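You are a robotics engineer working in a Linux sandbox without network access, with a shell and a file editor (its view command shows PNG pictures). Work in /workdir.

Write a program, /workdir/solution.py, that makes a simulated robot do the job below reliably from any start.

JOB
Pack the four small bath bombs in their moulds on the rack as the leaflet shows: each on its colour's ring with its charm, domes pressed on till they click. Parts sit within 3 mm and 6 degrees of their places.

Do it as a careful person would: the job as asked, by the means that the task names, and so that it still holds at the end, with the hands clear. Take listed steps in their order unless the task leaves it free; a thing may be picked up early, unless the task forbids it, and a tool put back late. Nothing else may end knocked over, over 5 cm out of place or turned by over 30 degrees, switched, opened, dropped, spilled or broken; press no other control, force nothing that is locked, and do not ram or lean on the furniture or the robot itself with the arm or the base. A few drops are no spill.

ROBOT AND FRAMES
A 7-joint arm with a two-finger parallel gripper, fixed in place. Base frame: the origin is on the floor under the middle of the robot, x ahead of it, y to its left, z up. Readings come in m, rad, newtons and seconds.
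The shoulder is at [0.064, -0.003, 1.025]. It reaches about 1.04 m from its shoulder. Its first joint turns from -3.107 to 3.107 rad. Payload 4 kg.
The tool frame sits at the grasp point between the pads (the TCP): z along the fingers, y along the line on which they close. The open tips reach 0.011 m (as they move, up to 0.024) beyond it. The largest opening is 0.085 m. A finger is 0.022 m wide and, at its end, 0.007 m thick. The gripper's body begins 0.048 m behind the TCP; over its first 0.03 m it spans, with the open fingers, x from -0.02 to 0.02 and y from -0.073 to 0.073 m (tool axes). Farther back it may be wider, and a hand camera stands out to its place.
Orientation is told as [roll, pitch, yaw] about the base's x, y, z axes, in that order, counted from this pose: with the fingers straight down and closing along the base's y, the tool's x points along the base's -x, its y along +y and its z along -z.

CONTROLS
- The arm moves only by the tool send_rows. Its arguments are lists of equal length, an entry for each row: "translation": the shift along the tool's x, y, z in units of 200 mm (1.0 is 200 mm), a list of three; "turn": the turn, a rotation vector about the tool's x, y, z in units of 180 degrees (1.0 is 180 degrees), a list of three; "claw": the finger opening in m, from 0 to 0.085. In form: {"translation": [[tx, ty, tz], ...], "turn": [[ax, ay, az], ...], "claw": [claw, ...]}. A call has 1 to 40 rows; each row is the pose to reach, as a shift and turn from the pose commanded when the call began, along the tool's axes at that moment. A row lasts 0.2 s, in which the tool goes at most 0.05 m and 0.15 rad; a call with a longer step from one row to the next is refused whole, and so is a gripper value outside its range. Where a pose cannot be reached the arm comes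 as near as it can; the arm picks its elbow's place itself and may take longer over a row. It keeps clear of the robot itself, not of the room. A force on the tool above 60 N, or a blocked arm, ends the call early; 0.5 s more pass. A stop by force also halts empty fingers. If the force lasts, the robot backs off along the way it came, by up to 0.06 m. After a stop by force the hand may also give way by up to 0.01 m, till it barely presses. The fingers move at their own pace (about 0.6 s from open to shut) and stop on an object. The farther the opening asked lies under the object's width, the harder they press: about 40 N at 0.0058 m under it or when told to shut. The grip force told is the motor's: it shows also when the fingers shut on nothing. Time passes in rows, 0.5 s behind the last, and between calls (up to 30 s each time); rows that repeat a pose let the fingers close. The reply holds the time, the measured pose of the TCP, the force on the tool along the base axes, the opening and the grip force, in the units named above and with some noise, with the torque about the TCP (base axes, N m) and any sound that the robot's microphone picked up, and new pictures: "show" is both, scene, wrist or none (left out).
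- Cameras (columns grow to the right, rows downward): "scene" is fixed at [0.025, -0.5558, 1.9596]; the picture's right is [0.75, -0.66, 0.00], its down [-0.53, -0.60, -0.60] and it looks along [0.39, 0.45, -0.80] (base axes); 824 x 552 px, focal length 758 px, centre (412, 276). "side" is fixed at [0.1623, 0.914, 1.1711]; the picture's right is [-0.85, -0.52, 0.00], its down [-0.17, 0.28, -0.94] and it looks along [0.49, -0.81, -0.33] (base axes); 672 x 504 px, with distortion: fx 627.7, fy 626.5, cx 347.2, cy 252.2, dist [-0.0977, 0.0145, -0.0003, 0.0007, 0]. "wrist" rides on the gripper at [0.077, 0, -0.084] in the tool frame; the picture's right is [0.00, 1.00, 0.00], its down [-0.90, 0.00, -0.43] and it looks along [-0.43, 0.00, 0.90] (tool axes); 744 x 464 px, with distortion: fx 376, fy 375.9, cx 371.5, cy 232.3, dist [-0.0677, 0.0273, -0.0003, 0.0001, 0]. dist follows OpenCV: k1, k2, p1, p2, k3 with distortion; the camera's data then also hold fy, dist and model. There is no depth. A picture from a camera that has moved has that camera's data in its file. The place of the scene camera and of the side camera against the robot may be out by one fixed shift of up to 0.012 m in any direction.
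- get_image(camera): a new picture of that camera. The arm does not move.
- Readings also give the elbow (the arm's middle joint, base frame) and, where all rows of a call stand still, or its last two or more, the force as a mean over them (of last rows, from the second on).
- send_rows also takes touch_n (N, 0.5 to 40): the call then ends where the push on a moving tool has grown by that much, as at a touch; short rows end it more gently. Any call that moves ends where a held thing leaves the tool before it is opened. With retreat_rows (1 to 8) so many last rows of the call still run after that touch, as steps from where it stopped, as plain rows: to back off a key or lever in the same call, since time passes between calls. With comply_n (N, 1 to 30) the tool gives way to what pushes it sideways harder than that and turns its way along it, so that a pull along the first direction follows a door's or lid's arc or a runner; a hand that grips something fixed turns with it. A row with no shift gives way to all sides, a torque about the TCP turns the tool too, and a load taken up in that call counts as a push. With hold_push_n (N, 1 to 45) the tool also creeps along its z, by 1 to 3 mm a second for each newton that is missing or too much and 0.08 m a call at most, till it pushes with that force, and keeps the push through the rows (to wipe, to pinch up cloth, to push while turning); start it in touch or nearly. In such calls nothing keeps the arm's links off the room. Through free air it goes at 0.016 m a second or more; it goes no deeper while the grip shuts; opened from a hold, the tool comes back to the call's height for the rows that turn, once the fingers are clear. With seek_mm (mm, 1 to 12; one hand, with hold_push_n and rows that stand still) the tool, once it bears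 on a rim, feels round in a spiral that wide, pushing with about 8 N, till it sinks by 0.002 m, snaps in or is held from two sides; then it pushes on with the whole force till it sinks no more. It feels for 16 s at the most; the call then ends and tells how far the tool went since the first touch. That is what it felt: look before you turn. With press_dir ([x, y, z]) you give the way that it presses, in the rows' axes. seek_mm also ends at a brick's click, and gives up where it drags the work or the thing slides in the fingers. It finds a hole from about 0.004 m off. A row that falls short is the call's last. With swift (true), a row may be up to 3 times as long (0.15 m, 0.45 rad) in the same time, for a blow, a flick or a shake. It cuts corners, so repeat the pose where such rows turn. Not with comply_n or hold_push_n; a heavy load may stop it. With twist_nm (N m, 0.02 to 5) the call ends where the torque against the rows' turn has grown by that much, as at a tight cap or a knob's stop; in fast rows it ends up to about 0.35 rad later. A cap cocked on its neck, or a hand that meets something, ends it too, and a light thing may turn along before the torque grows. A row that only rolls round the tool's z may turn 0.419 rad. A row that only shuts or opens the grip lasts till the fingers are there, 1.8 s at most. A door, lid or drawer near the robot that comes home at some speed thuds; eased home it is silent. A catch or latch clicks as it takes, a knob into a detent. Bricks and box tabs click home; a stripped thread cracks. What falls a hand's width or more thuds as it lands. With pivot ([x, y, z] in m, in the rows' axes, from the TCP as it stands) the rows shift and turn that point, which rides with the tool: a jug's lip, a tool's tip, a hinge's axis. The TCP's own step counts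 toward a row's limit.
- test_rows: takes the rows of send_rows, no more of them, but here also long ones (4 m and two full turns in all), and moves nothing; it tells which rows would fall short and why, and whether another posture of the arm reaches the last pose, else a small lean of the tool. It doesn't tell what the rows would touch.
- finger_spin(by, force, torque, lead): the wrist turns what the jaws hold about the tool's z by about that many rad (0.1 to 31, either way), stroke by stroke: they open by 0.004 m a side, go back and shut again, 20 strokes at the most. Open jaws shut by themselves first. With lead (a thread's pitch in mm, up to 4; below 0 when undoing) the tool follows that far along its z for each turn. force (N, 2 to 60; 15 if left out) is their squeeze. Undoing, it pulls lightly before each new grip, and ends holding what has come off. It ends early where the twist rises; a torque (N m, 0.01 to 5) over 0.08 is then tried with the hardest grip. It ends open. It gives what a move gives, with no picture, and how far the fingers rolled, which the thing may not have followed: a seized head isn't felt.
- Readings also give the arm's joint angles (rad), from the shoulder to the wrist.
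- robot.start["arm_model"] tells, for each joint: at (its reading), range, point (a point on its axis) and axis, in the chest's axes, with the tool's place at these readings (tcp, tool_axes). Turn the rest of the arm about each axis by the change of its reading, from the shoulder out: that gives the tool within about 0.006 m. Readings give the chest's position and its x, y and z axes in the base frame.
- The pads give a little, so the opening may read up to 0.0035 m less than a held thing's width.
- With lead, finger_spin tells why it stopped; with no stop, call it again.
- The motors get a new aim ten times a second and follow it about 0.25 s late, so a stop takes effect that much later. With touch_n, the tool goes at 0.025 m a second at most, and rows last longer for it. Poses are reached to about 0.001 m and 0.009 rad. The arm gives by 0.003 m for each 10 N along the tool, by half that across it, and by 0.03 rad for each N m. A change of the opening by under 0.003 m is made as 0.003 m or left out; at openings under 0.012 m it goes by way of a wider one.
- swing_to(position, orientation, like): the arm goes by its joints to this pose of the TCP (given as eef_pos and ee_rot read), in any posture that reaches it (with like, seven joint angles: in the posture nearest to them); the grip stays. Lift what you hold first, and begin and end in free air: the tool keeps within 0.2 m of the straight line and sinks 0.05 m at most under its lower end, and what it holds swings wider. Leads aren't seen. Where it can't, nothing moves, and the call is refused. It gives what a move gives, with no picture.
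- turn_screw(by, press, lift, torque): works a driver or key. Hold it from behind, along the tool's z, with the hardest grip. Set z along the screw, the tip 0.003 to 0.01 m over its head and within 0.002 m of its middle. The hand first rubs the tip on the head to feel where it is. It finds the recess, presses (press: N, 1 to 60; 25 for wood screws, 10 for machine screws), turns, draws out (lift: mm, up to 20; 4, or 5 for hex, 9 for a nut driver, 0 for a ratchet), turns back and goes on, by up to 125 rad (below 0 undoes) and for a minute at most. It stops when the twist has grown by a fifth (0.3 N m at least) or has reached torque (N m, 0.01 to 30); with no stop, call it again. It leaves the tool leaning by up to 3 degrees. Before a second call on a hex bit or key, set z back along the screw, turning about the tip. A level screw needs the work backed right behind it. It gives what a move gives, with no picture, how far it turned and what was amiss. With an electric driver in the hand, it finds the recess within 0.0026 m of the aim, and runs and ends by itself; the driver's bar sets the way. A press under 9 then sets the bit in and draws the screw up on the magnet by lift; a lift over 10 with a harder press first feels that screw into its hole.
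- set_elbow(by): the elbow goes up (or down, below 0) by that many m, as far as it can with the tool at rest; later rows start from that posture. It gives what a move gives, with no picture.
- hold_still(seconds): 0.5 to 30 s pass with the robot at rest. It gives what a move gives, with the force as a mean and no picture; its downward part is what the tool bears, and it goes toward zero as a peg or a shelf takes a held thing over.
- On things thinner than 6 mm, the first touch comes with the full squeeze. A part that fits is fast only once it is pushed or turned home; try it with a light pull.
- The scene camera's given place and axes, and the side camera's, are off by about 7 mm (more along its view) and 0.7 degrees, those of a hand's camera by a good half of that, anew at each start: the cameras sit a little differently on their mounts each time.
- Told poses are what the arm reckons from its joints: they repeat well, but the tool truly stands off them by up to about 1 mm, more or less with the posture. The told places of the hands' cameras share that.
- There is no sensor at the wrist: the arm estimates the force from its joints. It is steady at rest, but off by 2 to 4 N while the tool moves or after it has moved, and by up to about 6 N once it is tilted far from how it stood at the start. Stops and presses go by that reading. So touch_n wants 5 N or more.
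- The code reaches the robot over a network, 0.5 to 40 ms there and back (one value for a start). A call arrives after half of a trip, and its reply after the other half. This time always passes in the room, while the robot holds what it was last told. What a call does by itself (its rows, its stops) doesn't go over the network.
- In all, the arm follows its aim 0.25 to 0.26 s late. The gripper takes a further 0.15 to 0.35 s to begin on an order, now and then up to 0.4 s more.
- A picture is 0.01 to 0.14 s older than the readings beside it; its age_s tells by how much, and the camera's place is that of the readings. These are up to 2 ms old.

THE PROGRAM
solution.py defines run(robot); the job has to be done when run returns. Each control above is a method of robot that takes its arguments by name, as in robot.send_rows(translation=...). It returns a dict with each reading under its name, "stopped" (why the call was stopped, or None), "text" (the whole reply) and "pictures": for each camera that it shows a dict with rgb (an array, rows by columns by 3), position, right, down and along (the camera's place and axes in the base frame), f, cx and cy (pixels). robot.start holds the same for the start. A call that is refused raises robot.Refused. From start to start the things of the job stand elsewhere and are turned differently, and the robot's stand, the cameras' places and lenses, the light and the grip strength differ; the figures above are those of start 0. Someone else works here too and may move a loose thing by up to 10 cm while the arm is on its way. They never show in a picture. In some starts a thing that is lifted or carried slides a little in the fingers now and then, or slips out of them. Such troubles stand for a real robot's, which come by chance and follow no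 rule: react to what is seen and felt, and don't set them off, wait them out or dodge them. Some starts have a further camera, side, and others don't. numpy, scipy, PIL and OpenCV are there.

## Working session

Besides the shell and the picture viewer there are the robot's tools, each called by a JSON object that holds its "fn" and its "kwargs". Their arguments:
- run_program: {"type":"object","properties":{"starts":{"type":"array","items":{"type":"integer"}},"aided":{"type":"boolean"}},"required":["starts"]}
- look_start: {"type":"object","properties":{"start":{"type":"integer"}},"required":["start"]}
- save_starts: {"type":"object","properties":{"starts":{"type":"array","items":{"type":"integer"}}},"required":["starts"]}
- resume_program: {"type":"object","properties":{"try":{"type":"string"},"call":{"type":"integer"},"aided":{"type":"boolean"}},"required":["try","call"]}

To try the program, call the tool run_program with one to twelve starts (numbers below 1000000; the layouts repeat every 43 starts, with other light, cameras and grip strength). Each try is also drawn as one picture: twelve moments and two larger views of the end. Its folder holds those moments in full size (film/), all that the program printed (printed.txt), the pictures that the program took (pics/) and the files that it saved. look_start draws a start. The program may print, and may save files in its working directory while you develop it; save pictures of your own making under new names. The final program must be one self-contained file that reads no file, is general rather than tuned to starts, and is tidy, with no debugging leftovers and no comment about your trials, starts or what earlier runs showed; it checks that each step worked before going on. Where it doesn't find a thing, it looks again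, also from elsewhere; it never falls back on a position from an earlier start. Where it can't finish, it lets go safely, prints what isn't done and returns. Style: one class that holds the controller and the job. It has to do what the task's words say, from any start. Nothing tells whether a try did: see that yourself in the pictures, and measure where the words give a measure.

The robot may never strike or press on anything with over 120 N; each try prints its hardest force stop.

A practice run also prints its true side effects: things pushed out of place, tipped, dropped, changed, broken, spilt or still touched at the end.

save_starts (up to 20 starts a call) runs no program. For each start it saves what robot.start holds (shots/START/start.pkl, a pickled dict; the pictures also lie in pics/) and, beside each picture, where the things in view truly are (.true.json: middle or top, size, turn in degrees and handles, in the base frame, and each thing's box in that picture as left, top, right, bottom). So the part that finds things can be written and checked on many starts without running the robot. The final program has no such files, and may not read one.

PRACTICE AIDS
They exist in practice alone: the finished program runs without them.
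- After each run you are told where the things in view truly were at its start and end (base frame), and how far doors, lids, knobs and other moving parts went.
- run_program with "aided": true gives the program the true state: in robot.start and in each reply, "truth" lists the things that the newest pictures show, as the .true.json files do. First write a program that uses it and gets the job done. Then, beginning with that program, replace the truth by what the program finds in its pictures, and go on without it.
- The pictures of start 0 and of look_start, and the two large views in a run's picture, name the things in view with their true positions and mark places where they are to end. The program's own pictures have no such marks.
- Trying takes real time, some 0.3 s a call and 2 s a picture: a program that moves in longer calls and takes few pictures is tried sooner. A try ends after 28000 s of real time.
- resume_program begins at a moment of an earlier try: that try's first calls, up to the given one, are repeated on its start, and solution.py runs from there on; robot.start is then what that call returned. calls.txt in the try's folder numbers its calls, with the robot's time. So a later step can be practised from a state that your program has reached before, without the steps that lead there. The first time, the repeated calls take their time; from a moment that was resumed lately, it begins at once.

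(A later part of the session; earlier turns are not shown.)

```bash
cd /workdir; ls; wc -l src/*.py; cat src/0_head.py
```

```text
base.py
pics
runs
shots
solution.py
src
start0
tmp
  194 src/0_head.py
  202 src/1_motion.py
  238 src/2_vision.py
  305 src/3_parts.py
  217 src/4_plan.py
  451 src/5_job.py
 1607 total
"""Packs the four small bath bombs: cups, balls, charms, then domes pressed till they click.

Everything is found with the wrist camera. Lengths are in metres, in the base frame. A pose is a
record with a place p and axes R; a part's z axis points up when it sits as the leaflet shows.
"""
from types import SimpleNamespace as Record

import cv2
import numpy as np
from scipy.ndimage import map_coordinates
from scipy.spatial.transform import Rotation

MM = 0.001
DEG = np.pi / 180
UP = np.array([0.0, 0.0, 1.0])

# The robot.
FINGERS_DOWN = np.diag([-1.0, 1.0, -1.0])
SHOULDER = np.array([0.06, 0.0, 1.025])
UPPER_ARM, FOREARM, HAND = 0.4207, 0.3144, 0.3095
CAMERA_AT = np.array([0.0769, 0.0, -0.0846])
CAMERA_AXES = np.array([[0.0, -0.903, -0.43], [1.0, 0.0, 0.0], [0.0, -0.43, 0.903]])
OPEN, SQUEEZE, RELEASE, SPARES = 85 * MM, 5.5 * MM, 9 * MM, (14 * MM, 7 * MM)
TOUCH_N, PRESS_N, MOST_SLANT = 7.0, 42.0, 58 * DEG

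# The hand as balls (x, y, z, radius) in the tool frame. A finger's y counts from its pad, its z from its tip.
FINGER = np.array([(x, side * y, z, radius) for side in (-1, 1) for x, y, z, radius in
                   [(x, y, 0, 0) for x in (-11, -5.5, 0, 5.5, 11) for y in (0.01, 3.5, 7)]
                   + [(x, y, z, 0) for x in (-11, 11) for y in (0.01, 7) for z in (-6, -13, -22)]
                   + [(0, 10, -34, 13), (0, 17, -52, 17)]]) * MM
BULK = np.array([(0, y, -66, 26) for y in (-53, -20, 20, 53)] + [(0, 0, -100, 47), (85, 0, -97, 30)]
                + [(55, y, -160, 32) for y in (-25, 25)] + [(-45, 0, -120, 28)]
                + [(0, 0, z, 55) for z in (-150, -200, -255, -310)]) * MM

# The leaflet: each colour's charm, and its ring's place on the rack.
CHARMS = {"pink": "heart", "yellow": "flower", "green": "star", "blue": "fish"}
STAGES = ("cup", "ball", "charm", "dome")
STEPS = [(stage, colour) for stage in STAGES for colour in CHARMS]
PLACE_TOLERANCE, TURN_TOLERANCE, ATTEMPTS = 3 * MM, 6 * DEG, 10
RINGS = {colour: 43 * MM * np.array([x, y, 0.0]) for colour, x, y in
         (("pink", -1, 1), ("yellow", 1, 1), ("green", -1, -1), ("blue", 1, -1))}

# The things: sizes, and heights of the parts' middles over the rack's face when seated.
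RACK_HEIGHT, RACK_HALF, RING_OUTER, RING_INNER = 18 * MM, 86 * MM, 38.4 * MM, 24.6 * MM
TRAY_FLOOR, TRAY_RIM, TRAY_HALF, TRAY_CORNER = 4 * MM, 10 * MM, np.array([66, 150.5]) * MM, 16 * MM
STRIP_TOP, STRIP_AT, STRIP_HALF = 16 * MM, -40 * MM, np.array([12, 124]) * MM
PANEL_HEIGHT, PANEL_SCALE, LEAFLET_LEAN = 60 * MM, 0.6, 30 * DEG
LEAFLET_MIDDLE, LEAFLET_HALF = np.array([-126, 90]) * MM, np.array([212, 158]) * MM
BALL_RADIUS, HOLE_RADIUS, CUP_LIP = 23 * MM, 6.25 * MM, 25.3 * MM
BALL_PROFILE = (np.array([-90, -65, -42, -25, 0, 15, 50, 70, 90]) * DEG,
                np.array([23, 24, 24.1, 23.5, 23, 24, 24.8, 24.2, 23]) * MM)
PLATE, PEG_LENGTH, PEG_RADIUS = 8 * MM, 8 * MM, 4.5 * MM
RIMS = {"cup": (24.5 * MM, 13.4 * MM), "dome": (28 * MM, -23.3 * MM)}
CUP_MOUTH = (23.45 * MM, 13.6 * MM)
HALF_HEIGHT = {"cup": 14 * MM, "ball": 23 * MM, "charm": 8 * MM, "dome": 25 * MM}
RADIUS = {"cup": 28.5 * MM, "ball": 23 * MM, "charm": 13 * MM, "dome": 29 * MM}
OUTER_CIRCLES = {"cup": ((17, -14), (28.5, -3), (28.5, 7), (25.3, 14)),
                 "ball": ((8, -23), (18, -16), (23, -7), (23, 7), (18, 17), (8, 23)),
                 "dome": ((29, -25), (29, -4), (25, 10.5), (14.5, 21), (0, 25))}
GRIP_BAND = {"cup": (-3 * MM, 7 * MM), "ball": (-6 * MM, 4 * MM), "charm": (0, PLATE), "dome": (-20 * MM, -4 * MM)}
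SEAT_HEIGHT = {"cup": 7 * MM, "ball": 24 * MM, "charm": 48 * MM, "dome": 41 * MM}
SETTLES_FROM = {"cup": 3 * MM, "ball": 3.5 * MM, "charm": 5 * MM, "dome": 4.3 * MM}
SYMMETRY = {"heart": 1, "flower": 6, "star": 5, "fish": 1}

# Putting a part down on the way: its cost against that of awkward grasps, and the turns that are tried.
DETOUR, REST_YAWS = 15.0, np.arange(0, 360, 20) * DEG

# Where to look for parts, ahead and to the left of the rack: on both sides of it, then all round.
STATIONS = ((-0.055, -0.3), (-0.08, 0.29), (-0.06, 0.0), (-0.08, 0.5), (0.1, 0.0), (-0.06, -0.5), (0.1, -0.25),
            (-0.15, -0.2), (-0.16, 0.2))

# Zones behind the rack, where the table's other things stand: (begins ahead of it, middle to its left, half width, height).
KEEP_OUTS = ((0.095, 0.0, 1.0, 0.05), (0.07, -0.39, 0.28, 0.165), (0.25, 0.0, 1.0, 0.45))

# How far off a guess may be, in place and turn: coarse, close, shifted on its floor, slid in the hand (tool frame).
LOOSE = [10 * MM] * 3 + [0.2] * 3
NEAR = [3 * MM] * 3 + [0.1] * 3
SHIFTED = [4 * MM, 4 * MM, 0.4 * MM, 0.02, 0.02, 0.1]
IN_HAND = [0.3 * MM, 0.2 * MM, 1.5 * MM, 0.005, 0.015, 0.06]
RIM_IN_HAND = [0.02 * MM, 0.02 * MM, 1.5 * MM, 0.001, 0.005, 0.001]
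POOR_FIT = 0.9

# Colours under white light: hue and its tolerance in degrees, least and most saturation.
COLOURS = {
    "pink ring": (-26, 14, 0.25, 0.70), "yellow ring": (51, 12, 0.45, 1.2),
    "green ring": (141, 20, 0.42, 1.2), "blue ring": (219, 12, 0.55, 1.2),
    "pink ball": (-20, 18, 0.17, 0.52), "yellow ball": (52, 15, 0.19, 0.60),
    "green ball": (143, 25, 0.15, 0.46), "blue ball": (211, 14, 0.22, 0.56),
    "heart": (-10, 9, 0.47, 1.2), "flower": (270, 25, 0.27, 1.2),
    "star": (27, 12, 0.45, 1.2), "fish": (185, 15, 0.24, 1.2),
}


def unit(v):
    return v / (np.linalg.norm(v, axis=-1, keepdims=True) + 1e-12)


def wrap(angle, period=2 * np.pi):
    return (angle + period / 2) % period - period / 2


def ramp(value, zero, one):
    return np.clip((value - zero) / (one - zero), 0, 1)


def rot(vector):
    """Rotation matrices of rotation vectors."""
    vector = np.asarray(vector, float)
    return Rotation.from_rotvec(vector.reshape(-1, 3)).as_matrix().reshape(vector.shape + (3,))


def rotvec(R):
    return Rotation.from_matrix(R).as_rotvec()


def lean_to(axis):
    """Rotation vectors that take the vertical to these axes by the shortest way."""
    hinge = np.cross(UP, axis + [1e-9, 0, 0])
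    return unit(hinge) * np.arccos(np.clip(axis[..., 2:], -1, 1))


def tilt(R):
    return np.arccos(np.clip(R[..., 2, 2], -1, 1))


def heading(R):
    """The turn about the vertical that is left of R once its lean is taken out."""
    return np.arctan2(R[..., 1, 0] - R[..., 0, 1], R[..., 0, 0] + R[..., 1, 1])


def pose(p, R=np.eye(3)):
    return Record(p=np.array(p, float), R=R)


def nudged(base, change):
    """A pose shifted by change[:3] and turned about its place by change[3:6]."""
    return pose(base.p + change[:3], rot(change[3:6]) @ base.R)


def leaned(base, change):
    """The same for a round thing: its turn about its own axis is left out."""
    axis = base.R[:, 2]
    return nudged(base, np.append(change[:3], change[3:6] - axis * (axis @ change[3:6])))


def placed(base, points):
    return points @ base.R.T + base.p


def joined(base, local):
    """A pose that is given in the frame of another."""
    return pose(placed(base, local.p), base.R @ local.R)


def inverse(base):
    return pose(-base.p @ base.R, base.R.T)


def circle(radius, z=0.0, count=48):
    angle = np.linspace(0, 2 * np.pi, count, endpoint=False)
    return np.c_[radius * np.cos(angle), radius * np.sin(angle), np.full(count, z)]


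def combinations(*values):
    """Every combination of the values, a row for each."""
    return np.stack(np.meshgrid(*values, indexing="ij"), -1).reshape(-1, len(values)).astype(float)


def sample(image, pixels):
    """Interpolated values of a picture at these pixels; zero outside it."""
    flat = pixels.reshape(-1, 2).astype(np.float32)
    rows = np.resize(flat, (len(flat) // 1000 + 1, min(len(flat), 1000), 2))
    values = cv2.remap(image, rows, None, cv2.INTER_LINEAR).reshape((-1,) + image.shape[2:])
    return values[:len(flat)].reshape(pixels.shape[:-1] + image.shape[2:])


def corner_gap(side, end):
    """Signed distance to a prism, from the signed distances to its side and to its end."""
    return np.hypot(np.maximum(side, 0), np.maximum(end, 0)) + np.minimum(np.maximum(side, end), 0)


def solve(residual, x, spread, steps=3):
    """Robust least squares. Residuals come in units of their noise; x is drawn to 0 with this spread."""
    for _ in range(steps):
        r = residual(x)
        slope = np.stack([(residual(x + d) - r) / 1e-5 for d in np.eye(len(x)) * 1e-5])
        weighted = slope / (1 + r * r)
        x = x - np.linalg.solve(weighted @ slope.T + np.diag(spread ** -2.0), weighted @ r + x / spread ** 2)
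    return x


class BathBombPacker:
    """The controller and the job."""
```

```bash
cd /workdir; cat src/4_plan.py
```

```text
    # ------------------------------------------------------------------ planning views and grasps

    def look(self, target, distance, others=(), extent=(0.035, 0.035), without=None, slant=0.0, wrist=None):
        """Take a shot of a place from about this slant, and from another side than the other shots; wrist asks for a roll."""
        ways = np.vstack([UP] + [circle(np.sin(angle), np.cos(angle), 12) for angle in np.array([15, 30, 45]) * DEG])
        yaw, pitch, outward = combinations(np.arange(0, 360, 15), [25, 12, 0], [0, 12, 25]).T * DEG
        hinge = unit(np.cross(target - SHOULDER, UP))
        turns = rot(outward[:, None] * hinge) @ rot(yaw[:, None] * UP) @ rot(pitch[:, None] * [0, 1, 0]) @ FINGERS_DOWN
        way, turn = combinations(range(len(ways)), range(len(turns))).astype(int).T
        ways, turns = ways[way], turns[turn]
        eyes = target + distance * ways
        places = eyes - turns @ CAMERA_AT
        local = (target + circle(1.0, count=8) * [*extent, 0] - eyes[:, None]) @ turns @ CAMERA_AXES
        x, y = np.moveaxis(local[..., :2] / np.maximum(local[..., 2:], 1e-3), -1, 0)
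        outside = np.max([abs(x) - 0.85, -0.55 - y, y - 0.2, 0 * x], 0)
        shade = np.linalg.norm((places - 0.11 * turns[:, :, 2] - target)[:, :2], axis=1)
        slack = self.slack(places, turns)
        unwanted = (0.3 if wrist is None else 5) * self.wrist_travel(places, turns, wrist)
        cost = (30 * outside.mean(1) + (x * x + y * y).mean(1) + 1.5 * np.exp(-(shade / 0.08) ** 2)
                + ((np.arccos(ways[:, 2]) - slant) / (50 * DEG if others else 25 * DEG)) ** 2 + 2 * ramp(slack, 1, 0.4)
                + unwanted + 0.5 * tilt(turns @ FINGERS_DOWN) ** 2)
        for shot in others:
            cost += 5 * np.exp(-(np.linalg.norm(ways - unit(shot.eye.p - target), axis=1) / 0.55) ** 2)
        best = np.argsort(np.where(slack > 0.4, cost, cost + 100))[:500]
        obstacles = self.obstacles(without)
        sight = target + ways[best, None] * np.arange(0.035, 0.12, 0.015)[:, None]
        cost = (cost[best] + 100 * (slack[best] <= 0.4) + 3 * ramp(self.gap(sight, obstacles).min(1), 0.012, -0.005)
                + 200 * ramp(self.hand_gap(places[best], turns[best], OPEN, self.obstacles()), 0.015, -0.05)
                + 50 * ramp(self.hand_gap(places[best], turns[best], OPEN, self.keep_outs), 0.0, -0.05))
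        k = best[cost.argmin()]
        self.travel(pose(places[k], turns[k]), show="wrist")
        return self.snap()

    def snap(self):
        """A shot from where the hand is, with the picture that came with the last move if there is one."""
        if self.picture is None:
            self.picture = self.robot.get_image(camera="wrist")["pictures"]["wrist"]
        return self.develop(self.picture)

    def contacts(self, name, closing):
        """For each closing direction across a part: the outermost contacts (along, across), two on each side."""
        kind = self.kind(name)
        if kind != "charm":
            return np.tile(RADIUS[kind] * np.array([(1, 0), (1, 0), (-1, 0), (-1, 0)]), (len(closing), 1, 1))
        outline = self.charm_model(name).edges[0]
        along, across = closing @ outline.T, np.cross(UP, closing) @ outline.T
        found = []
        for side in (1, -1):
            extreme = side * (side * along).max(1)
            touching = np.where(abs(along - extreme[:, None]) < 0.25 * MM, across, np.nan)
            found += [np.c_[extreme, np.nanmin(touching, 1)], np.c_[extreme, np.nanmax(touching, 1)]]
        return np.stack(found, 1)

    def grasps(self, part):
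        """The ways to take a part where it lies: tool poses in the part's frame, with widths and costs."""
        charm = self.kind(part.name) == "charm"
        low, high = GRIP_BAND[self.kind(part.name)]
        spin, pitch = combinations(np.arange(0, 360, 5 if charm else 10), np.arange(-180, 180, 7.5)).T * DEG
        closing = np.c_[np.cos(spin), np.sin(spin), 0 * spin]
        across = np.cross(UP, closing)
        approach = -np.cos(pitch)[:, None] * UP + np.sin(pitch)[:, None] * across
        turns = np.stack([np.cross(closing, approach), closing, approach], -1)
        contacts = self.contacts(part.name, closing)
        width = contacts[:, 0, 0] - contacts[:, 2, 0]
        skew = np.maximum(contacts[:, 0, 1] - contacts[:, 3, 1], contacts[:, 2, 1] - contacts[:, 1, 1]).clip(0) / width
        points = contacts[..., :1] * closing[:, None] + contacts[..., 1:] * across[:, None] + UP * (low + high) / 2
        usable = ((approach @ part.R[2] < -np.cos(MOST_SLANT)) & (abs(closing @ part.R[2]) < 0.45) & (skew < 0.25)
                  & (self.slack(part.p, part.R @ turns) > 0.2))
        depths = np.array([1.3, 0.8, 0.5, 0.15] + [1.9, -0.15] * charm) * (high - low) / 2
        shifts = np.array([-8, -4, 0, 4, 8] if charm else [0]) * MM
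        k, depth, shift = combinations(np.flatnonzero(usable), depths, shifts).T
        k = k.astype(int)
        turns, width, points = turns[k], width[k], points[k]
        tips = points.mean(1) + turns[:, :, 2] * depth[:, None] + turns[:, :, 0] * shift[:, None]
        band = np.linspace(low - high, high - low, 16)[:, None] / 2 * UP
        on_pad = (points[:, :, None] + band - tips[:, None, None]) @ turns[:, None]
        behind_tip = -on_pad[..., 2] * (abs(on_pad[..., 0]) < 10 * MM)
        cover = np.minimum((behind_tip > 0).mean(2) * (high - low), 2 * behind_tip.max(2)).min(1)
        cost = ((skew[k] / 0.12) ** 2 + (np.maximum(8 * MM - cover, 0) / (2.5 * MM)) ** 2 + (shift / (8 * MM)) ** 2
                + 0.5 * (tilt(turns @ FINGERS_DOWN) / (45 * DEG)) ** 2)
        keep = cover > 2.9 * MM
        places = tips - turns[:, :, 2] * self.tip(width)[:, None]
        found = Record(p=places[keep], R=turns[keep], width=width[keep], cost=cost[keep])
        if charm and abs(part.R[2, 2]) < 0.6:
            return Record(**{key: np.concatenate([vars(found)[key], more])
                             for key, more in vars(self.face_grasps()).items()})
        return found

    def face_grasps(self):
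        """The ways to take a charm that lies on its edge by its face and the end of its peg."""
        spin, side, depth, shift = combinations(np.arange(0, 360, 7.5) * DEG, [-1, 1], np.arange(-1.5, 5, 1.5) * MM,
                                                np.arange(-8, 9, 4) * MM).T
        approach, closing = np.c_[np.cos(spin), np.sin(spin), 0 * spin], side[:, None] * UP
        across, width = np.cross(closing, approach), PLATE + PEG_LENGTH
        return Record(p=approach * (depth - self.tip(width))[:, None] + across * shift[:, None],
                      R=np.stack([across, closing, approach], -1), width=width + 0 * spin,
                      cost=4 + (depth / (3 * MM) - 1.5) ** 2 + (shift / (6 * MM)) ** 2)

    def pose_cost(self, places, turns):
        """The cost of tool poses: their slant, how near the arm's limits they are, and whether the like was blocked."""
        slack, slant, blocked = self.slack(places, turns), tilt(turns @ FINGERS_DOWN), False
        for snag in self.snags:
            alike = (turns * snag.R).sum((-2, -1)) > 1 + 2 * np.cos(20 * DEG)
            blocked = blocked | alike & (np.linalg.norm(places - snag.p, axis=-1) < 25 * MM)
        cost = (slant / (25 * DEG)) ** 2 + 2 * ramp(slack, 1, 0.45) + 25 * blocked
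        return np.where((slack > 0.45) & (slant < MOST_SLANT), cost, np.inf)

    def room_cost(self, places, turns, width, spare, obstacles):
        """The cost of how near the hand comes to things, with the fingers on a part and open round it."""
        near = [thing for thing in obstacles if self.gap(places[::20], [thing]).min() < 0.13]
        gap = np.minimum(self.hand_gap(places, turns, width, near), self.hand_gap(places, turns, width + spare, near))
        return (np.where(gap > 0.3 * MM, 4 * ramp(gap, 3 * MM, 0) ** 2 + 0.5 * ramp(gap, 8 * MM, 0), np.inf)
                + 20 * ramp(self.hand_gap(places, turns, width + spare, self.keep_outs), 0, -0.03))

    def surface_points(self, name):
        """Points that span a part, in its own frame."""
        kind = self.kind(name)
        if kind == "charm":
            return self.charm_model(name).corners
        return np.vstack([circle(radius * MM, z * MM, 12) for radius, z in OUTER_CIRCLES[kind]])

    def seat_targets(self, part, seat):
        """Poses on the seat, each with its turns; a charm may also go in turned wrongly, to be taken again from above."""
        period = 360 / SYMMETRY.get(part.name, 24)
        yaws = np.union1d(np.arange(0, 360, period), np.arange(0, 360, 15))
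        costs = np.where(yaws % period == 0, 0, np.inf if self.on_seat(part, seat) else 8)
        return [Record(p=seat.p, R=seat.R, yaws=yaws * DEG, costs=costs + lift / MM, lift=lift, seated=True)
                for lift in np.array([0, 1.5, 3, 5]) * MM]

    def free_spot(self, part, obstacles):
        """The roomiest place to put a part down for a while: along the tray's middle, or where it is."""
        spots = np.append(part.p[:2], self.table + TRAY_FLOOR)[None]
        if self.tray:
            lane = combinations([17 * MM], np.arange(-0.1, 0.11, 0.025), [TRAY_FLOOR - TRAY_RIM])
            spots = np.vstack([spots, placed(self.tray, lane)])
        rim = circle(RADIUS[self.kind(part.name)], 10 * MM, 12)
        room = (np.minimum(self.gap(spots[:, None] + rim, obstacles).min(1), 5 * MM)
                + 0.1 * np.minimum(self.gap(spots + UP * 0.05, obstacles), 0.04)
                - 0.003 * np.linalg.norm(spots - SHOULDER, axis=1) - MM * (np.arange(len(spots)) == 0))
        return spots[room.argmax()]

    def lean_at_rest(self, name, R):
        """The lean that a part let go with these axes is left with; a charm topples till its weight is lowest."""
        points, up = self.surface_points(name) - UP * PLATE / 3, R[2]
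        for _ in range(60 if name in SYMMETRY else 0):
            near = unit(up + 0.05 * self.directions(40))
            up = near[(points @ near.T).min(0).argmax()]
        return np.arccos(np.clip(min(up[2], R[2, 2]), -1, 1))

    def rest_targets(self, part, spot, R, costs):
        """Poses on a free spot with these axes, turned about the vertical at these costs."""
        return [Record(p=spot - UP * (self.surface_points(part.name) @ R[2]).min(), R=R, yaws=REST_YAWS, lift=lift,
                       costs=np.broadcast_to(DETOUR + costs + lift / (2 * MM), len(REST_YAWS)), seated=False)
                for lift in (0, 3 * MM, 6 * MM)]

    def rated_grasps(self, part, obstacles):
        """A part's grasps, with the cost of getting there and how far the fingers may open round it."""
        grasps = self.grasps(part)
        places, turns = placed(part, grasps.p), part.R @ grasps.R
        grasps.cost += self.pose_cost(places, turns) + 0.1 * self.wrist_travel(places, turns)
        grasps.spare = np.zeros(len(places))
        usable = np.flatnonzero(np.isfinite(grasps.cost))
        for k in np.array_split(usable, len(usable) // 1000 + 1) if len(usable) else []:
            wide, narrow = (self.room_cost(places[k], turns[k], grasps.width[k], spare, obstacles) for spare in SPARES)
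            grasps.cost[k] += np.minimum(wide, narrow + 1)
            grasps.spare[k] = np.where(wide < narrow + 1, *SPARES)
        return grasps

    def plan(self, part, seat):
        """The cheapest grasp and target for a part: on its seat, else more upright on a free spot.

        If neither comes easily, it may also just be turned about, so that the next grasp can take it to its seat.
        """
        obstacles = self.obstacles(part)
        grasps, spot, seats = self.rated_grasps(part, obstacles), self.free_spot(part, obstacles), self.seat_targets(part, seat)
        turns = [np.eye(3)] + [rot([lean, 0, 0]) @ rot(UP * spin) for lean, spin in
                               combinations([45, 75, 82, 90], np.arange(0, 360, 15)) * DEG
                               if lean < tilt(part.R) - 20 * DEG]
        best = self.cheapest(grasps, seats, obstacles)
        for R in turns if best.cost > DETOUR else []:
            leaning = self.rest_targets(part, spot, R, self.lean_at_rest(part.name, R) / (4 * DEG))
            best = self.cheapest(grasps, leaning, obstacles, best)
        if best.cost > 2 * DETOUR:
            place = self.rest_targets(part, spot, part.R, 0)[0].p
            turned = (Record(name=part.name, p=place, R=rot(UP * yaw) @ part.R) for yaw in REST_YAWS)
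            onward = np.array([self.cheapest(self.rated_grasps(then, obstacles), seats, obstacles).cost for then in turned])
            best = self.cheapest(grasps, self.rest_targets(part, spot, part.R, 0.7 * onward.clip(0, 60)), obstacles, best)
        return best if best.grasp else None

    def cheapest(self, grasps, targets, obstacles, best=None):
        best = best or Record(cost=1e3, grasp=None)
        for target in targets:
            slant = tilt(target.R @ grasps.R @ FINGERS_DOWN)
            hopeful = (slant < MOST_SLANT) & (grasps.cost + target.costs.min() < best.cost)
            if hopeful.any():
                best = self.pair_up(Record(**{key: v[hopeful] for key, v in vars(grasps).items()}), target, obstacles, best)
        return best

    def pair_up(self, grasps, target, obstacles, best):
        """Improve on a plan with some grasp and some turn of this target; pairs are checked from the likeliest on."""
        beneath = [thing for thing in obstacles if self.gap(target.p - UP * np.arange(0, 0.08, 0.004)[:, None], [thing]).min() < 0]
        offsets, turns, middle = grasps.p @ target.R.T, target.R @ grasps.R, target.p + UP * target.lift
        spins = rot(target.yaws[:, None] * UP)
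        places, spun = middle + offsets @ np.swapaxes(spins, 1, 2), spins[:, None] @ turns
        costs = grasps.cost + target.costs[:, None] + self.pose_cost(places, spun)
        bounds = costs + self.room_cost(middle + offsets, turns, grasps.width, RELEASE, beneath)
        order = np.argsort(bounds, axis=None)
        for start in range(0, min(len(order), 30000), 500):
            t, g = np.unravel_index(order[start:start + 500], costs.shape)
            if bounds[t[0], g[0]] > best.cost - 0.3:
                break
            total = costs[t, g] + self.room_cost(places[t, g], spun[t, g], grasps.width[g], RELEASE, obstacles)
            t, g = t[total.argmin()], g[total.argmin()]
            if total.min() < best.cost:
                best = Record(grasp=pose(grasps.p[g], grasps.R[g]), width=grasps.width[g], spare=grasps.spare[g], cost=total.min(),
                              target=Record(p=target.p, R=spins[t] @ target.R, lift=target.lift, seated=target.seated))
        return best
```

```bash
cd /workdir; cat src/5_job.py
```

```text
    # ------------------------------------------------------------------ finding things

    def lookouts(self):
        """Shots from high over the table, a stretch at a time."""
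        for y, yaw in ((0.0, -20), (0.2, -10), (-0.25, -45), (0.35, 10), (-0.1, -100)):
            self.travel(pose([0.56 - 0.2 * abs(y), y, SHOULDER[2] + 0.075],
                             rot(UP * yaw * DEG) @ rot([0, 5 * DEG, 0]) @ FINGERS_DOWN), show="wrist")
            yield self.snap()

    def survey(self):
        """Find the rack and the leaflet, and what to keep out of. False if there is no rack to be seen."""
        for shot in self.lookouts():
            if self.rack is None:
                rack = self.spot_rack(shot, self.table + np.arange(-0.045, 0.09, 0.03))
                if rack is None:
                    continue
                self.rack, first = self.fit_rack(shot, rack, 0.03)[0], shot
                self.balance_white([shot], self.rack)
                self.table = self.rack.p[2] - RACK_HEIGHT
            self.leaflet = self.spot_leaflet(shot)
            if self.leaflet:
                break
        if self.rack is None:
            return False
        self.keep_outs = [self.block(pose(self.rack.p + [ahead + 0.5, left, 0]), [0.5, half], height, 0.06)
                          for ahead, left, half, height in KEEP_OUTS]
        self.calibrate([first])
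        return True

    def calibrate(self, shots):
        """Measure the camera's mount on the rings, and the table's height by touching the rack's middle."""
        for _ in range(3):
            for distance, wrist in ((0.3, 2.6), (0.24, 1.4), (0.3, 0.0), (0.25, -1.4)):
                shots.append(self.look(self.rack.p, distance, shots[1:], (0.085, 0.085), wrist=wrist))
                self.track_rack(shots[-1:])
            for leeway in (30 * MM, 1.5 * MM):
                shots = [shot for shot in shots if (rack := self.locate_rack(shot))
                         and np.linalg.norm(rack.p - self.rack.p) < leeway] or shots[-1:]
                self.rack, support = self.fit_mount(shots, self.rack, 0.02)
            if support > 0.6 and len(shots) > 4:
                break
        seen, self.table = pose(self.rack.p, self.rack.R), self.rack.p[2] - RACK_HEIGHT
        self.balance_white(shots, seen)
        height = self.feel(0 * UP, 12 * MM)
        if height is not None and abs(height) < 6 * MM:
            seen.p[2] += height - abs(self.tool.R[2, :2]) @ [11 * MM, 7 * MM]
            self.fit_mount(shots, seen, 0.1 * MM)
            self.rack.p[2], self.table = seen.p[2], seen.p[2] - RACK_HEIGHT
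        self.rise(0.03)

    def feel(self, spot, beyond):
        """Bring the shut fingertips down on a spot in the rack's frame. Gives how far above it they touched, or None."""
        point = placed(self.rack, spot)
        yaw, outward = combinations(np.arange(0, 360, 15), np.arange(0, 30, 2)).T * DEG
        turns = rot(outward[:, None] * unit(np.cross(point - SHOULDER, UP))) @ rot(yaw[:, None] * UP) @ FINGERS_DOWN
        places = point - self.tip(0) * turns[:, :, 2]
        k = np.argmin(self.pose_cost(places, turns) + self.room_cost(places + 0.02 * UP, turns, 0, 0, self.obstacles())
                      + 0.01 * self.wrist_travel(places, turns))
        if not self.come_over(pose(places[k] + 0.03 * UP, turns[k]), 0.0):
            return None
        goal = pose(placed(self.rack, spot) - self.tip(0) * self.tool.R[:, 2], self.tool.R)
        if self.move(pose(goal.p + 0.01 * UP, goal.R), touch_n=TOUCH_N):
            self.move(pose(goal.p - beyond * UP, goal.R), 2 * MM, touch_n=TOUCH_N)
        height = self.tool.p[2] - goal.p[2]
        return height if self.stopped or height > 3 * MM - beyond else None

    def come_over(self, goal, opening=OPEN):
        """Go to a pose over the rack, following the rack if it is moved meanwhile. Gives a shot from there, or None."""
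        local, looked = joined(inverse(self.rack), goal), False
        for _ in range(5):
            if not self.travel(joined(self.rack, local), opening, show="wrist"):
                break
            shot = self.snap()
            if not self.track_rack([shot]) and not looked:
                looked = self.find_rack_again()
            elif np.linalg.norm(placed(self.rack, local.p) - self.tool.p) < 8 * MM:
                return shot
        return None

    def carry_along(self, old, new, half):
        """A rack or tray has moved: so have the parts on it."""
        change = joined(new, inverse(old))
        for part in self.parts:
            if (abs((part.p - old.p) @ old.R)[:2] < half).all() and not (self.held and part is self.held.part):
                vars(part).update(vars(joined(change, part)))

    def locate_rack(self, shot):
        """The rack's pose in a shot, near where it was or anywhere else; None if the shot does not show it."""
        rack, support = self.fit_rack(shot, self.rack)
        if support < 0.4:
            rack = self.spot_rack(shot, [self.rack.p[2]])
            rack, support = self.fit_rack(shot, rack) if rack else (None, 0)
        return rack if support >= 0.4 else None

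    def track_rack(self, shots):
        """Find the rack anew in the last of these shots that shows it. False if none does."""
        for shot in reversed(shots):
            if rack := self.locate_rack(shot):
                self.carry_along(self.rack, rack, RACK_HALF)
                self.rack = rack
                return True
        return False

    def find_rack_again(self):
        """The rack is not in the hand's view any more: look for it from above, then from high up."""
        return (self.track_rack([self.look(self.rack.p, 0.32, extent=(0.12, 0.12))])
                or any(self.track_rack([shot]) for shot in self.lookouts()))

    def track_tray(self, shot):
        tray = self.tray and self.fit_tray(shot, self.tray) or self.spot_tray(shot)
        if tray and self.tray:
            self.carry_along(self.tray, tray, TRAY_HALF)
        self.tray = tray or self.tray

    def stations(self):
        return [np.append(self.rack.p[:2] + shift, self.table) for shift in STATIONS]

    def take_stock(self, middle, wanted=None):
        """Look at a stretch of the table from two sides and note the loose parts; gives doubtful ones of one name."""
        shots, finds, doubtful = [], [], []
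        for distance in (0.35, 0.32):
            shots.append(self.look(middle, distance, shots, (0.11, 0.19)))
        if middle[1] > self.rack.p[1] + 0.1:
            self.track_tray(shots[0])
        self.parts = [part for part in self.parts if part.name not in RIMS or self.is_packed(part)
                      or np.linalg.norm((part.p - middle)[:2] / [0.09, 0.17]) > 1]
        for name in dict.fromkeys(self.part_name(*step) for step in STEPS if step not in self.packed):
            for place in self.spot_parts(name, shots, middle, 0.25):
                found = self.fit_part(name, shots, pose(place), LOOSE, search=True)
                if found and found.support > 0.7 and getattr(found, "misfit", 0) < 1.6:
                    finds.append((found.support + found.sure, Record(name=name, p=found.p, R=found.R)))
                    if name not in RIMS and self.is_plausible(name, found.p):
                        break
                elif name == wanted:
                    doubtful.append(Record(name=name, **vars(pose(place))))
        for _, part in sorted(finds, key=lambda find: -find[0]):
            if self.is_plausible(part.name, part.p):
                self.note(part)
        return [part for part in doubtful if self.is_plausible(wanted, part.p)][:3]

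    def is_plausible(self, name, places):
        """Whether a loose part can lie at these places: at a likely height, and where no other thing is."""
        height = places[..., 2] - self.table - HALF_HEIGHT[self.kind(name)]
        likely = (height > -6 * MM) & (height < np.where(self.on_rack(places, 30 * MM), 72 * MM, 30 * MM))
        if self.leaflet:
            local = (places - self.leaflet.p) @ self.leaflet.R
            likely &= (local[..., 2] > 10 * MM) | (abs(local[..., 0] - LEAFLET_MIDDLE[0]) > LEAFLET_HALF[0])
        for part in self.parts:
            if name in RIMS and part.name in RIMS and (part.name != name or self.is_packed(part)):
                apart = places - part.p
                likely &= (np.linalg.norm(apart[..., :2], axis=-1) > 45 * MM) | (apart[..., 2] > 18 * MM)
                if (name, part.name) == ("dome", "cup"):
                    likely &= np.linalg.norm(apart - UP * (RIMS["cup"][1] - RIMS["dome"][1]), axis=-1) > 25 * MM
        return likely

    def note(self, part):
        """Enter a part in the list, in place of what was known of it."""
        self.parts = [other for other in self.parts if other.name != part.name or self.is_packed(other)
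                      or part.name in RIMS and np.linalg.norm(other.p - part.p) > 30 * MM] + [part]

    def is_packed(self, part):
        return any(part is other for other in self.packed.values())

    def on_rack(self, places, margin=10 * MM):
        return (abs((places - self.rack.p) @ self.rack.R)[..., :2] < RACK_HALF + margin).all(-1)

    def inspect(self, part, settled=False):
        """Measure a part from close by; a settled one is known to a few millimetres and degrees. False if it is not there."""
        shots, found, name = [], None, part.name
        while len(shots) < (6 if name in SYMMETRY else 4) and not self.is_sure(found):
            guess = found or part
            shots.append(self.look(guess.p, 0.18, shots, without=part, slant=30 * DEG * (name == "dome")))
            if len(shots) == 1 and self.on_rack(part.p):
                self.track_rack(shots)
            if len(shots) < 2 + (name in SYMMETRY and not settled):
                continue
            found = self.fit_part(name, shots, part, NEAR) if settled else None
            if not self.is_sure(found):
                places = self.spot_parts(name, shots, guess.p, 0.03) + [guess.p]
                found = self.fit_part(name, shots, pose(places[0], guess.R), LOOSE, search=True) or found
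            if name in RIMS and not self.is_sure(found):
                found = self.spot_fallen(name, shots, guess.p) or found
            if found and not self.is_plausible(name, found.p) or not (found or places[1:]):
                return False
        if found is None or name in RIMS and not found.sure:
            return False
        part.p, part.R = found.p, found.R
        return True

    @staticmethod
    def is_sure(found):
        return found is not None and found.sure

    def find(self, name, near):
        """The loose part of this name that is nearest to a place, measured afresh; None if none is found anywhere."""
        near = near.copy()
        for station in [None, near] + self.stations():
            doubtful = [] if station is None else self.take_stock(np.append(station[:2], self.table), name)
            known = [part for part in self.parts if part.name == name and not self.is_packed(part)]
            for part in sorted(known, key=lambda other: np.linalg.norm(other.p - near)) + doubtful:
                there = self.inspect(part)
                self.parts = [other for other in self.parts if other is not part]
                if there:
                    self.note(part)
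                    return part
                if station is None:
                    near[:] = part.p
                    break
        return None

    # ------------------------------------------------------------------ handling

    def seat(self, name, colour):
        return joined(self.rack, pose(RINGS[colour] + UP * SEAT_HEIGHT[self.kind(name)]))

    @staticmethod
    def on_seat(part, seat):
        return np.linalg.norm(part.p - seat.p) < 6 * MM and tilt(part.R) < 20 * DEG

    def misplacement(self, part, colour):
        """How far a part is from its seat, as a share of what is allowed; height and a charm's lean are the least sure."""
        seat = self.seat(part.name, colour)
        return max(np.linalg.norm((part.p - seat.p) * [1, 1, 0.75]) / PLACE_TOLERANCE,
                   self.turn_between(part.name, seat.R, part.R, 0.65) / TURN_TOLERANCE)

    @staticmethod
    def way_out(tool):
        """The steepest way up that runs along the pads."""
        return unit(UP - tool.R[:, 1] * tool.R[2, 1])

    def back_off(self, part):
        self.move(pose(self.tool.p + self.way_out(self.tool) * self.depth(part), self.tool.R), 8 * MM)

    def depth(self, part):
        """From how far above the hand comes down slowly on a part."""
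        return 2 * HALF_HEIGHT[self.kind(part.name)] + 10 * MM

    def is_still_there(self, part):
        seen = self.fit_part(part.name, [self.snap()], part, SHIFTED)
        return seen is not None and np.linalg.norm(seen.p - part.p) < 2.5 * MM

    def see_in_hand(self, shot):
        """Measure how the held part sits in the fingers now; one shot does not tell a round part's lean."""
        local = Record(**{**vars(shot), "eye": joined(inverse(self.tool), shot.eye)})
        name = self.held.part.name
        seen = self.fit_part(name, [local], self.held.pose, RIM_IN_HAND if name in RIMS else IN_HAND)
        if self.is_sure(seen):
            self.held.pose = pose(seen.p, seen.R if name in SYMMETRY else self.held.pose.R)

    def pick(self, part, plan, wary):
        """Close the fingers on a part. False if it has been moved meanwhile or is not felt between them."""
        goal = joined(part, plan.grasp)
        if not self.travel(pose(goal.p + self.way_out(goal) * self.depth(part), goal.R), plan.width + plan.spare):
            return False
        self.move(goal, 5 * MM, touch_n=TOUCH_N, show="wrist")
        expected = joined(inverse(self.tool), part)
        if np.linalg.norm(self.tool.p - goal.p) > 2.5 * MM:
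            self.snags.append(goal)
        elif not wary or self.is_still_there(part):
            self.set_claw(plan.width - SQUEEZE)
            if self.grip > 8 and abs(self.width - plan.width) < 4.5 * MM:
                expected.p[1] = inverse(plan.grasp).p[1]
                self.held = Record(part=part, pose=expected, width=max(plan.width, self.width),
                                   points=placed(expected, self.surface_points(part.name)))
                return True
            self.set_claw(plan.width + plan.spare)
        self.back_off(part)
        return False

    def holding(self):
        """Whether the part is still between the fingers; if not, it is noted as lying a little way back on their path."""
        if self.held and (self.grip < 4 or "left the tool" in (self.stopped or "")):
            behind = (self.came_from - self.tool.p)[:2]
            behind = unit(behind) * min(np.linalg.norm(behind), 0.025)
            vars(self.held.part).update(vars(pose(np.append(self.tool.p[:2] + behind, self.table + 0.03))))
            self.held = None
        return self.held is not None

    def put(self, target, colour):
        """Carry the held part to its target and let go of it there. False unless it now sits on its seat."""
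        part = self.held.part
        seated = target.seated and self.put_on_seat(target, colour)
        if not seated and self.holding():
            self.lay_down(Record(p=part.p, R=part.R, lift=0) if target.seated else target)
        if not self.holding():
            return False
        self.let_go()
        return seated

    def over(self, target):
        """The tool's pose with the held part some way above a target."""
        goal = joined(target, inverse(self.held.pose))
        return pose(goal.p + UP * self.depth(self.held.part), goal.R)

    def put_on_seat(self, target, colour):
        """Lower the held part into its seat, trying a little to each side where it meets an edge. False if it stays out."""
        name, turn = self.held.part.name, self.rack.R.T @ target.R
        for nudge in [0 * UP, 0 * UP] + list(circle(1.3 * MM, count=4)):
            shot = self.holding() and self.come_over(self.over(pose(self.aim(name, colour), self.rack.R @ turn)))
            if self.holding() and shot:
                self.see_in_hand(shot)
                if self.set_down(pose(self.aim(name, colour) + nudge, self.rack.R @ turn), target.lift):
                    return True
        return False

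    def lay_down(self, target):
        """Set the held part down on a spot off the rack, or where it hangs if the arm does not get there."""
        for _ in range(2):
            if self.holding() and self.travel(self.over(target), show="wrist") and self.holding():
                self.see_in_hand(self.snap())
                self.set_down(target, target.lift)
                return
        if self.holding():
            self.lower()

    def lower(self):
        """Bring the held part straight down till it rests on something."""
        height = placed(self.tool, self.held.points)[:, 2].min() - self.table
        self.move(pose(self.tool.p - UP * height, self.tool.R), touch_n=TOUCH_N)

    def let_go(self):
        held, self.held = self.held, None
        vars(held.part).update(vars(joined(self.tool, held.pose)))
        self.set_claw(held.width + RELEASE)
        self.back_off(held.part)

    def aim(self, name, colour):
        """Where a part has to go: a charm's peg aims between its seat and the hole of the ball."""
        seat = self.seat(name, colour).p
        if name in SYMMETRY:
            seat[:2] += 0.6 * (placed(self.packed["ball", colour], UP * BALL_RADIUS / 2) - seat)[:2]
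        return seat

    def set_down(self, target, lift):
        """Lower the held part on its target, or to within lift of it. False if it meets something before it is there."""
        turn = target.R @ self.held.pose.R.T
        goal = pose(target.p - turn @ self.held.pose.p, turn)
        above = pose(goal.p + UP * 12 * MM, goal.R)
        for _ in range(3):
            self.move(above, 5 * MM, touch_n=TOUCH_N)
            if self.stopped or np.linalg.norm((self.tool.p - above.p)[:2]) < 0.5 * MM:
                break
        if not self.stopped:
            self.move(pose(goal.p + UP * (lift - 1.5 * MM), goal.R), 2 * MM, touch_n=TOUCH_N)
        if self.tool.p[2] - goal.p[2] > max(lift + 3 * MM, SETTLES_FROM[self.kind(self.held.part.name)]):
            self.snags.append(goal)
            return False
        return True

    def press(self, dome, colour):
        """Feel for a dome on its seat, and press it down with the shut fingertips till it clicks. False if it isn't there."""
        clicks = self.clicks
        height = self.feel(RINGS[colour] + UP * (SEAT_HEIGHT["dome"] + HALF_HEIGHT["dome"]), 8 * MM)
        if height is not None:
            dome.p, dome.R = self.seat("dome", colour).p + UP * max(height, 0), self.rack.R
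            spot, rest = self.tool, self.force[2]
            for _ in range(14 if height < 6 * MM else 0):
                if self.clicks > clicks or self.force[2] - rest > PRESS_N or not self.move(
                        pose(np.append(spot.p[:2], self.tool.p[2] - 4 * MM), spot.R)):
                    break
        self.rise(0.05)
        return height is not None

    # ------------------------------------------------------------------ the job

    @staticmethod
    def part_name(stage, colour):
        return {"ball": colour + " ball", "charm": CHARMS[colour]}.get(stage, stage)

    def bring(self, stage, colour):
        """Get one part on its seat, and a dome pressed on. False if that did not work out."""
        name, part, balked, clicks = self.part_name(stage, colour), None, 0, self.clicks
        near = self.tray.p if self.tray and stage not in RIMS else self.seat(name, colour).p
        self.snags = []
        for attempt in range(ATTEMPTS + 1):
            part = part or self.find(name, near)
            if part is None:
                return False
            good_enough = min(0.7 + 0.04 * attempt + 0.12 * balked, 1)
            if self.clicks > clicks if stage == "dome" else self.misplacement(part, colour) < good_enough:
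                self.packed[stage, colour] = part
                return True
            plan = self.plan(part, self.seat(name, colour))
            if attempt == ATTEMPTS or balked > (5 if plan else 1):
                return False
            wary = balked < 2 and not (stage == "dome" and self.on_rack(part.p))
            picked = plan is not None and self.pick(part, plan, wary)
            balked = 0 if picked else balked + 1
            settled = picked and self.put(plan.target, colour)
            seat, near = self.seat(name, colour), part.p
            if stage == "dome":
                known = self.clicks > clicks or np.linalg.norm((near - seat.p)[:2]) < 25 * MM and self.press(part, colour)
            else:
                known = settled and self.inspect(part, True)
            part = part if known else None
        return False

    def review(self, stage):
        """Look over a finished step; a part that has left its seat since counts as loose again."""
        shots = []
        for _ in range(2):
            shots.append(self.look(self.rack.p + UP * SEAT_HEIGHT[stage], 0.22, shots, (0.07, 0.07)))
        self.track_rack(shots)
        for colour in CHARMS:
            part = self.packed[stage, colour]
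            seen = self.fit_part(part.name, shots, part, NEAR)
            if seen is None or self.misplacement(Record(name=part.name, p=seen.p, R=seen.R), colour) > 0.8:
                del self.packed[stage, colour]
                if self.inspect(part, True) and self.misplacement(part, colour) < 1:
                    self.packed[stage, colour] = part

    def finish(self, stage):
        """Do one step of the leaflet on all four rings, the far ones first. False if a ring is left without its part."""
        for _ in range(3):
            todo = [colour for colour in CHARMS if (stage, colour) not in self.packed]
            todo.sort(key=lambda colour: -self.seat(stage, colour).p[0])
            brought = [self.bring(stage, colour) for colour in todo]
            if not any(brought):
                break
            if all(brought) and stage != "dome":
                self.review(stage)
            if all((stage, colour) in self.packed for colour in CHARMS):
                self.parts = [part for part in self.parts if self.is_packed(part) or self.kind(part.name) != stage]
                return True
        return False

    def pack(self):
        self.go_home()
        if self.survey():
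            for station in self.stations()[:2]:
                self.take_stock(station)
            for stage in STAGES:
                if not self.finish(stage):
                    break

    def run(self):
        try:
            self.pack()
        except (ArithmeticError, ValueError, cv2.error) as error:
            print("A measurement could not be worked out:", error)
        if self.holding():
            self.lower()
            self.let_go()
        self.go_home()
        self.set_claw(OPEN)
        undone = [f"{stage} on the {colour} ring" for stage, colour in STEPS if (stage, colour) not in self.packed]
        print("Not done: " + ", ".join(undone) if undone else "All four bath bombs are packed.")


def run(robot):
    BathBombPacker(robot).run()
```

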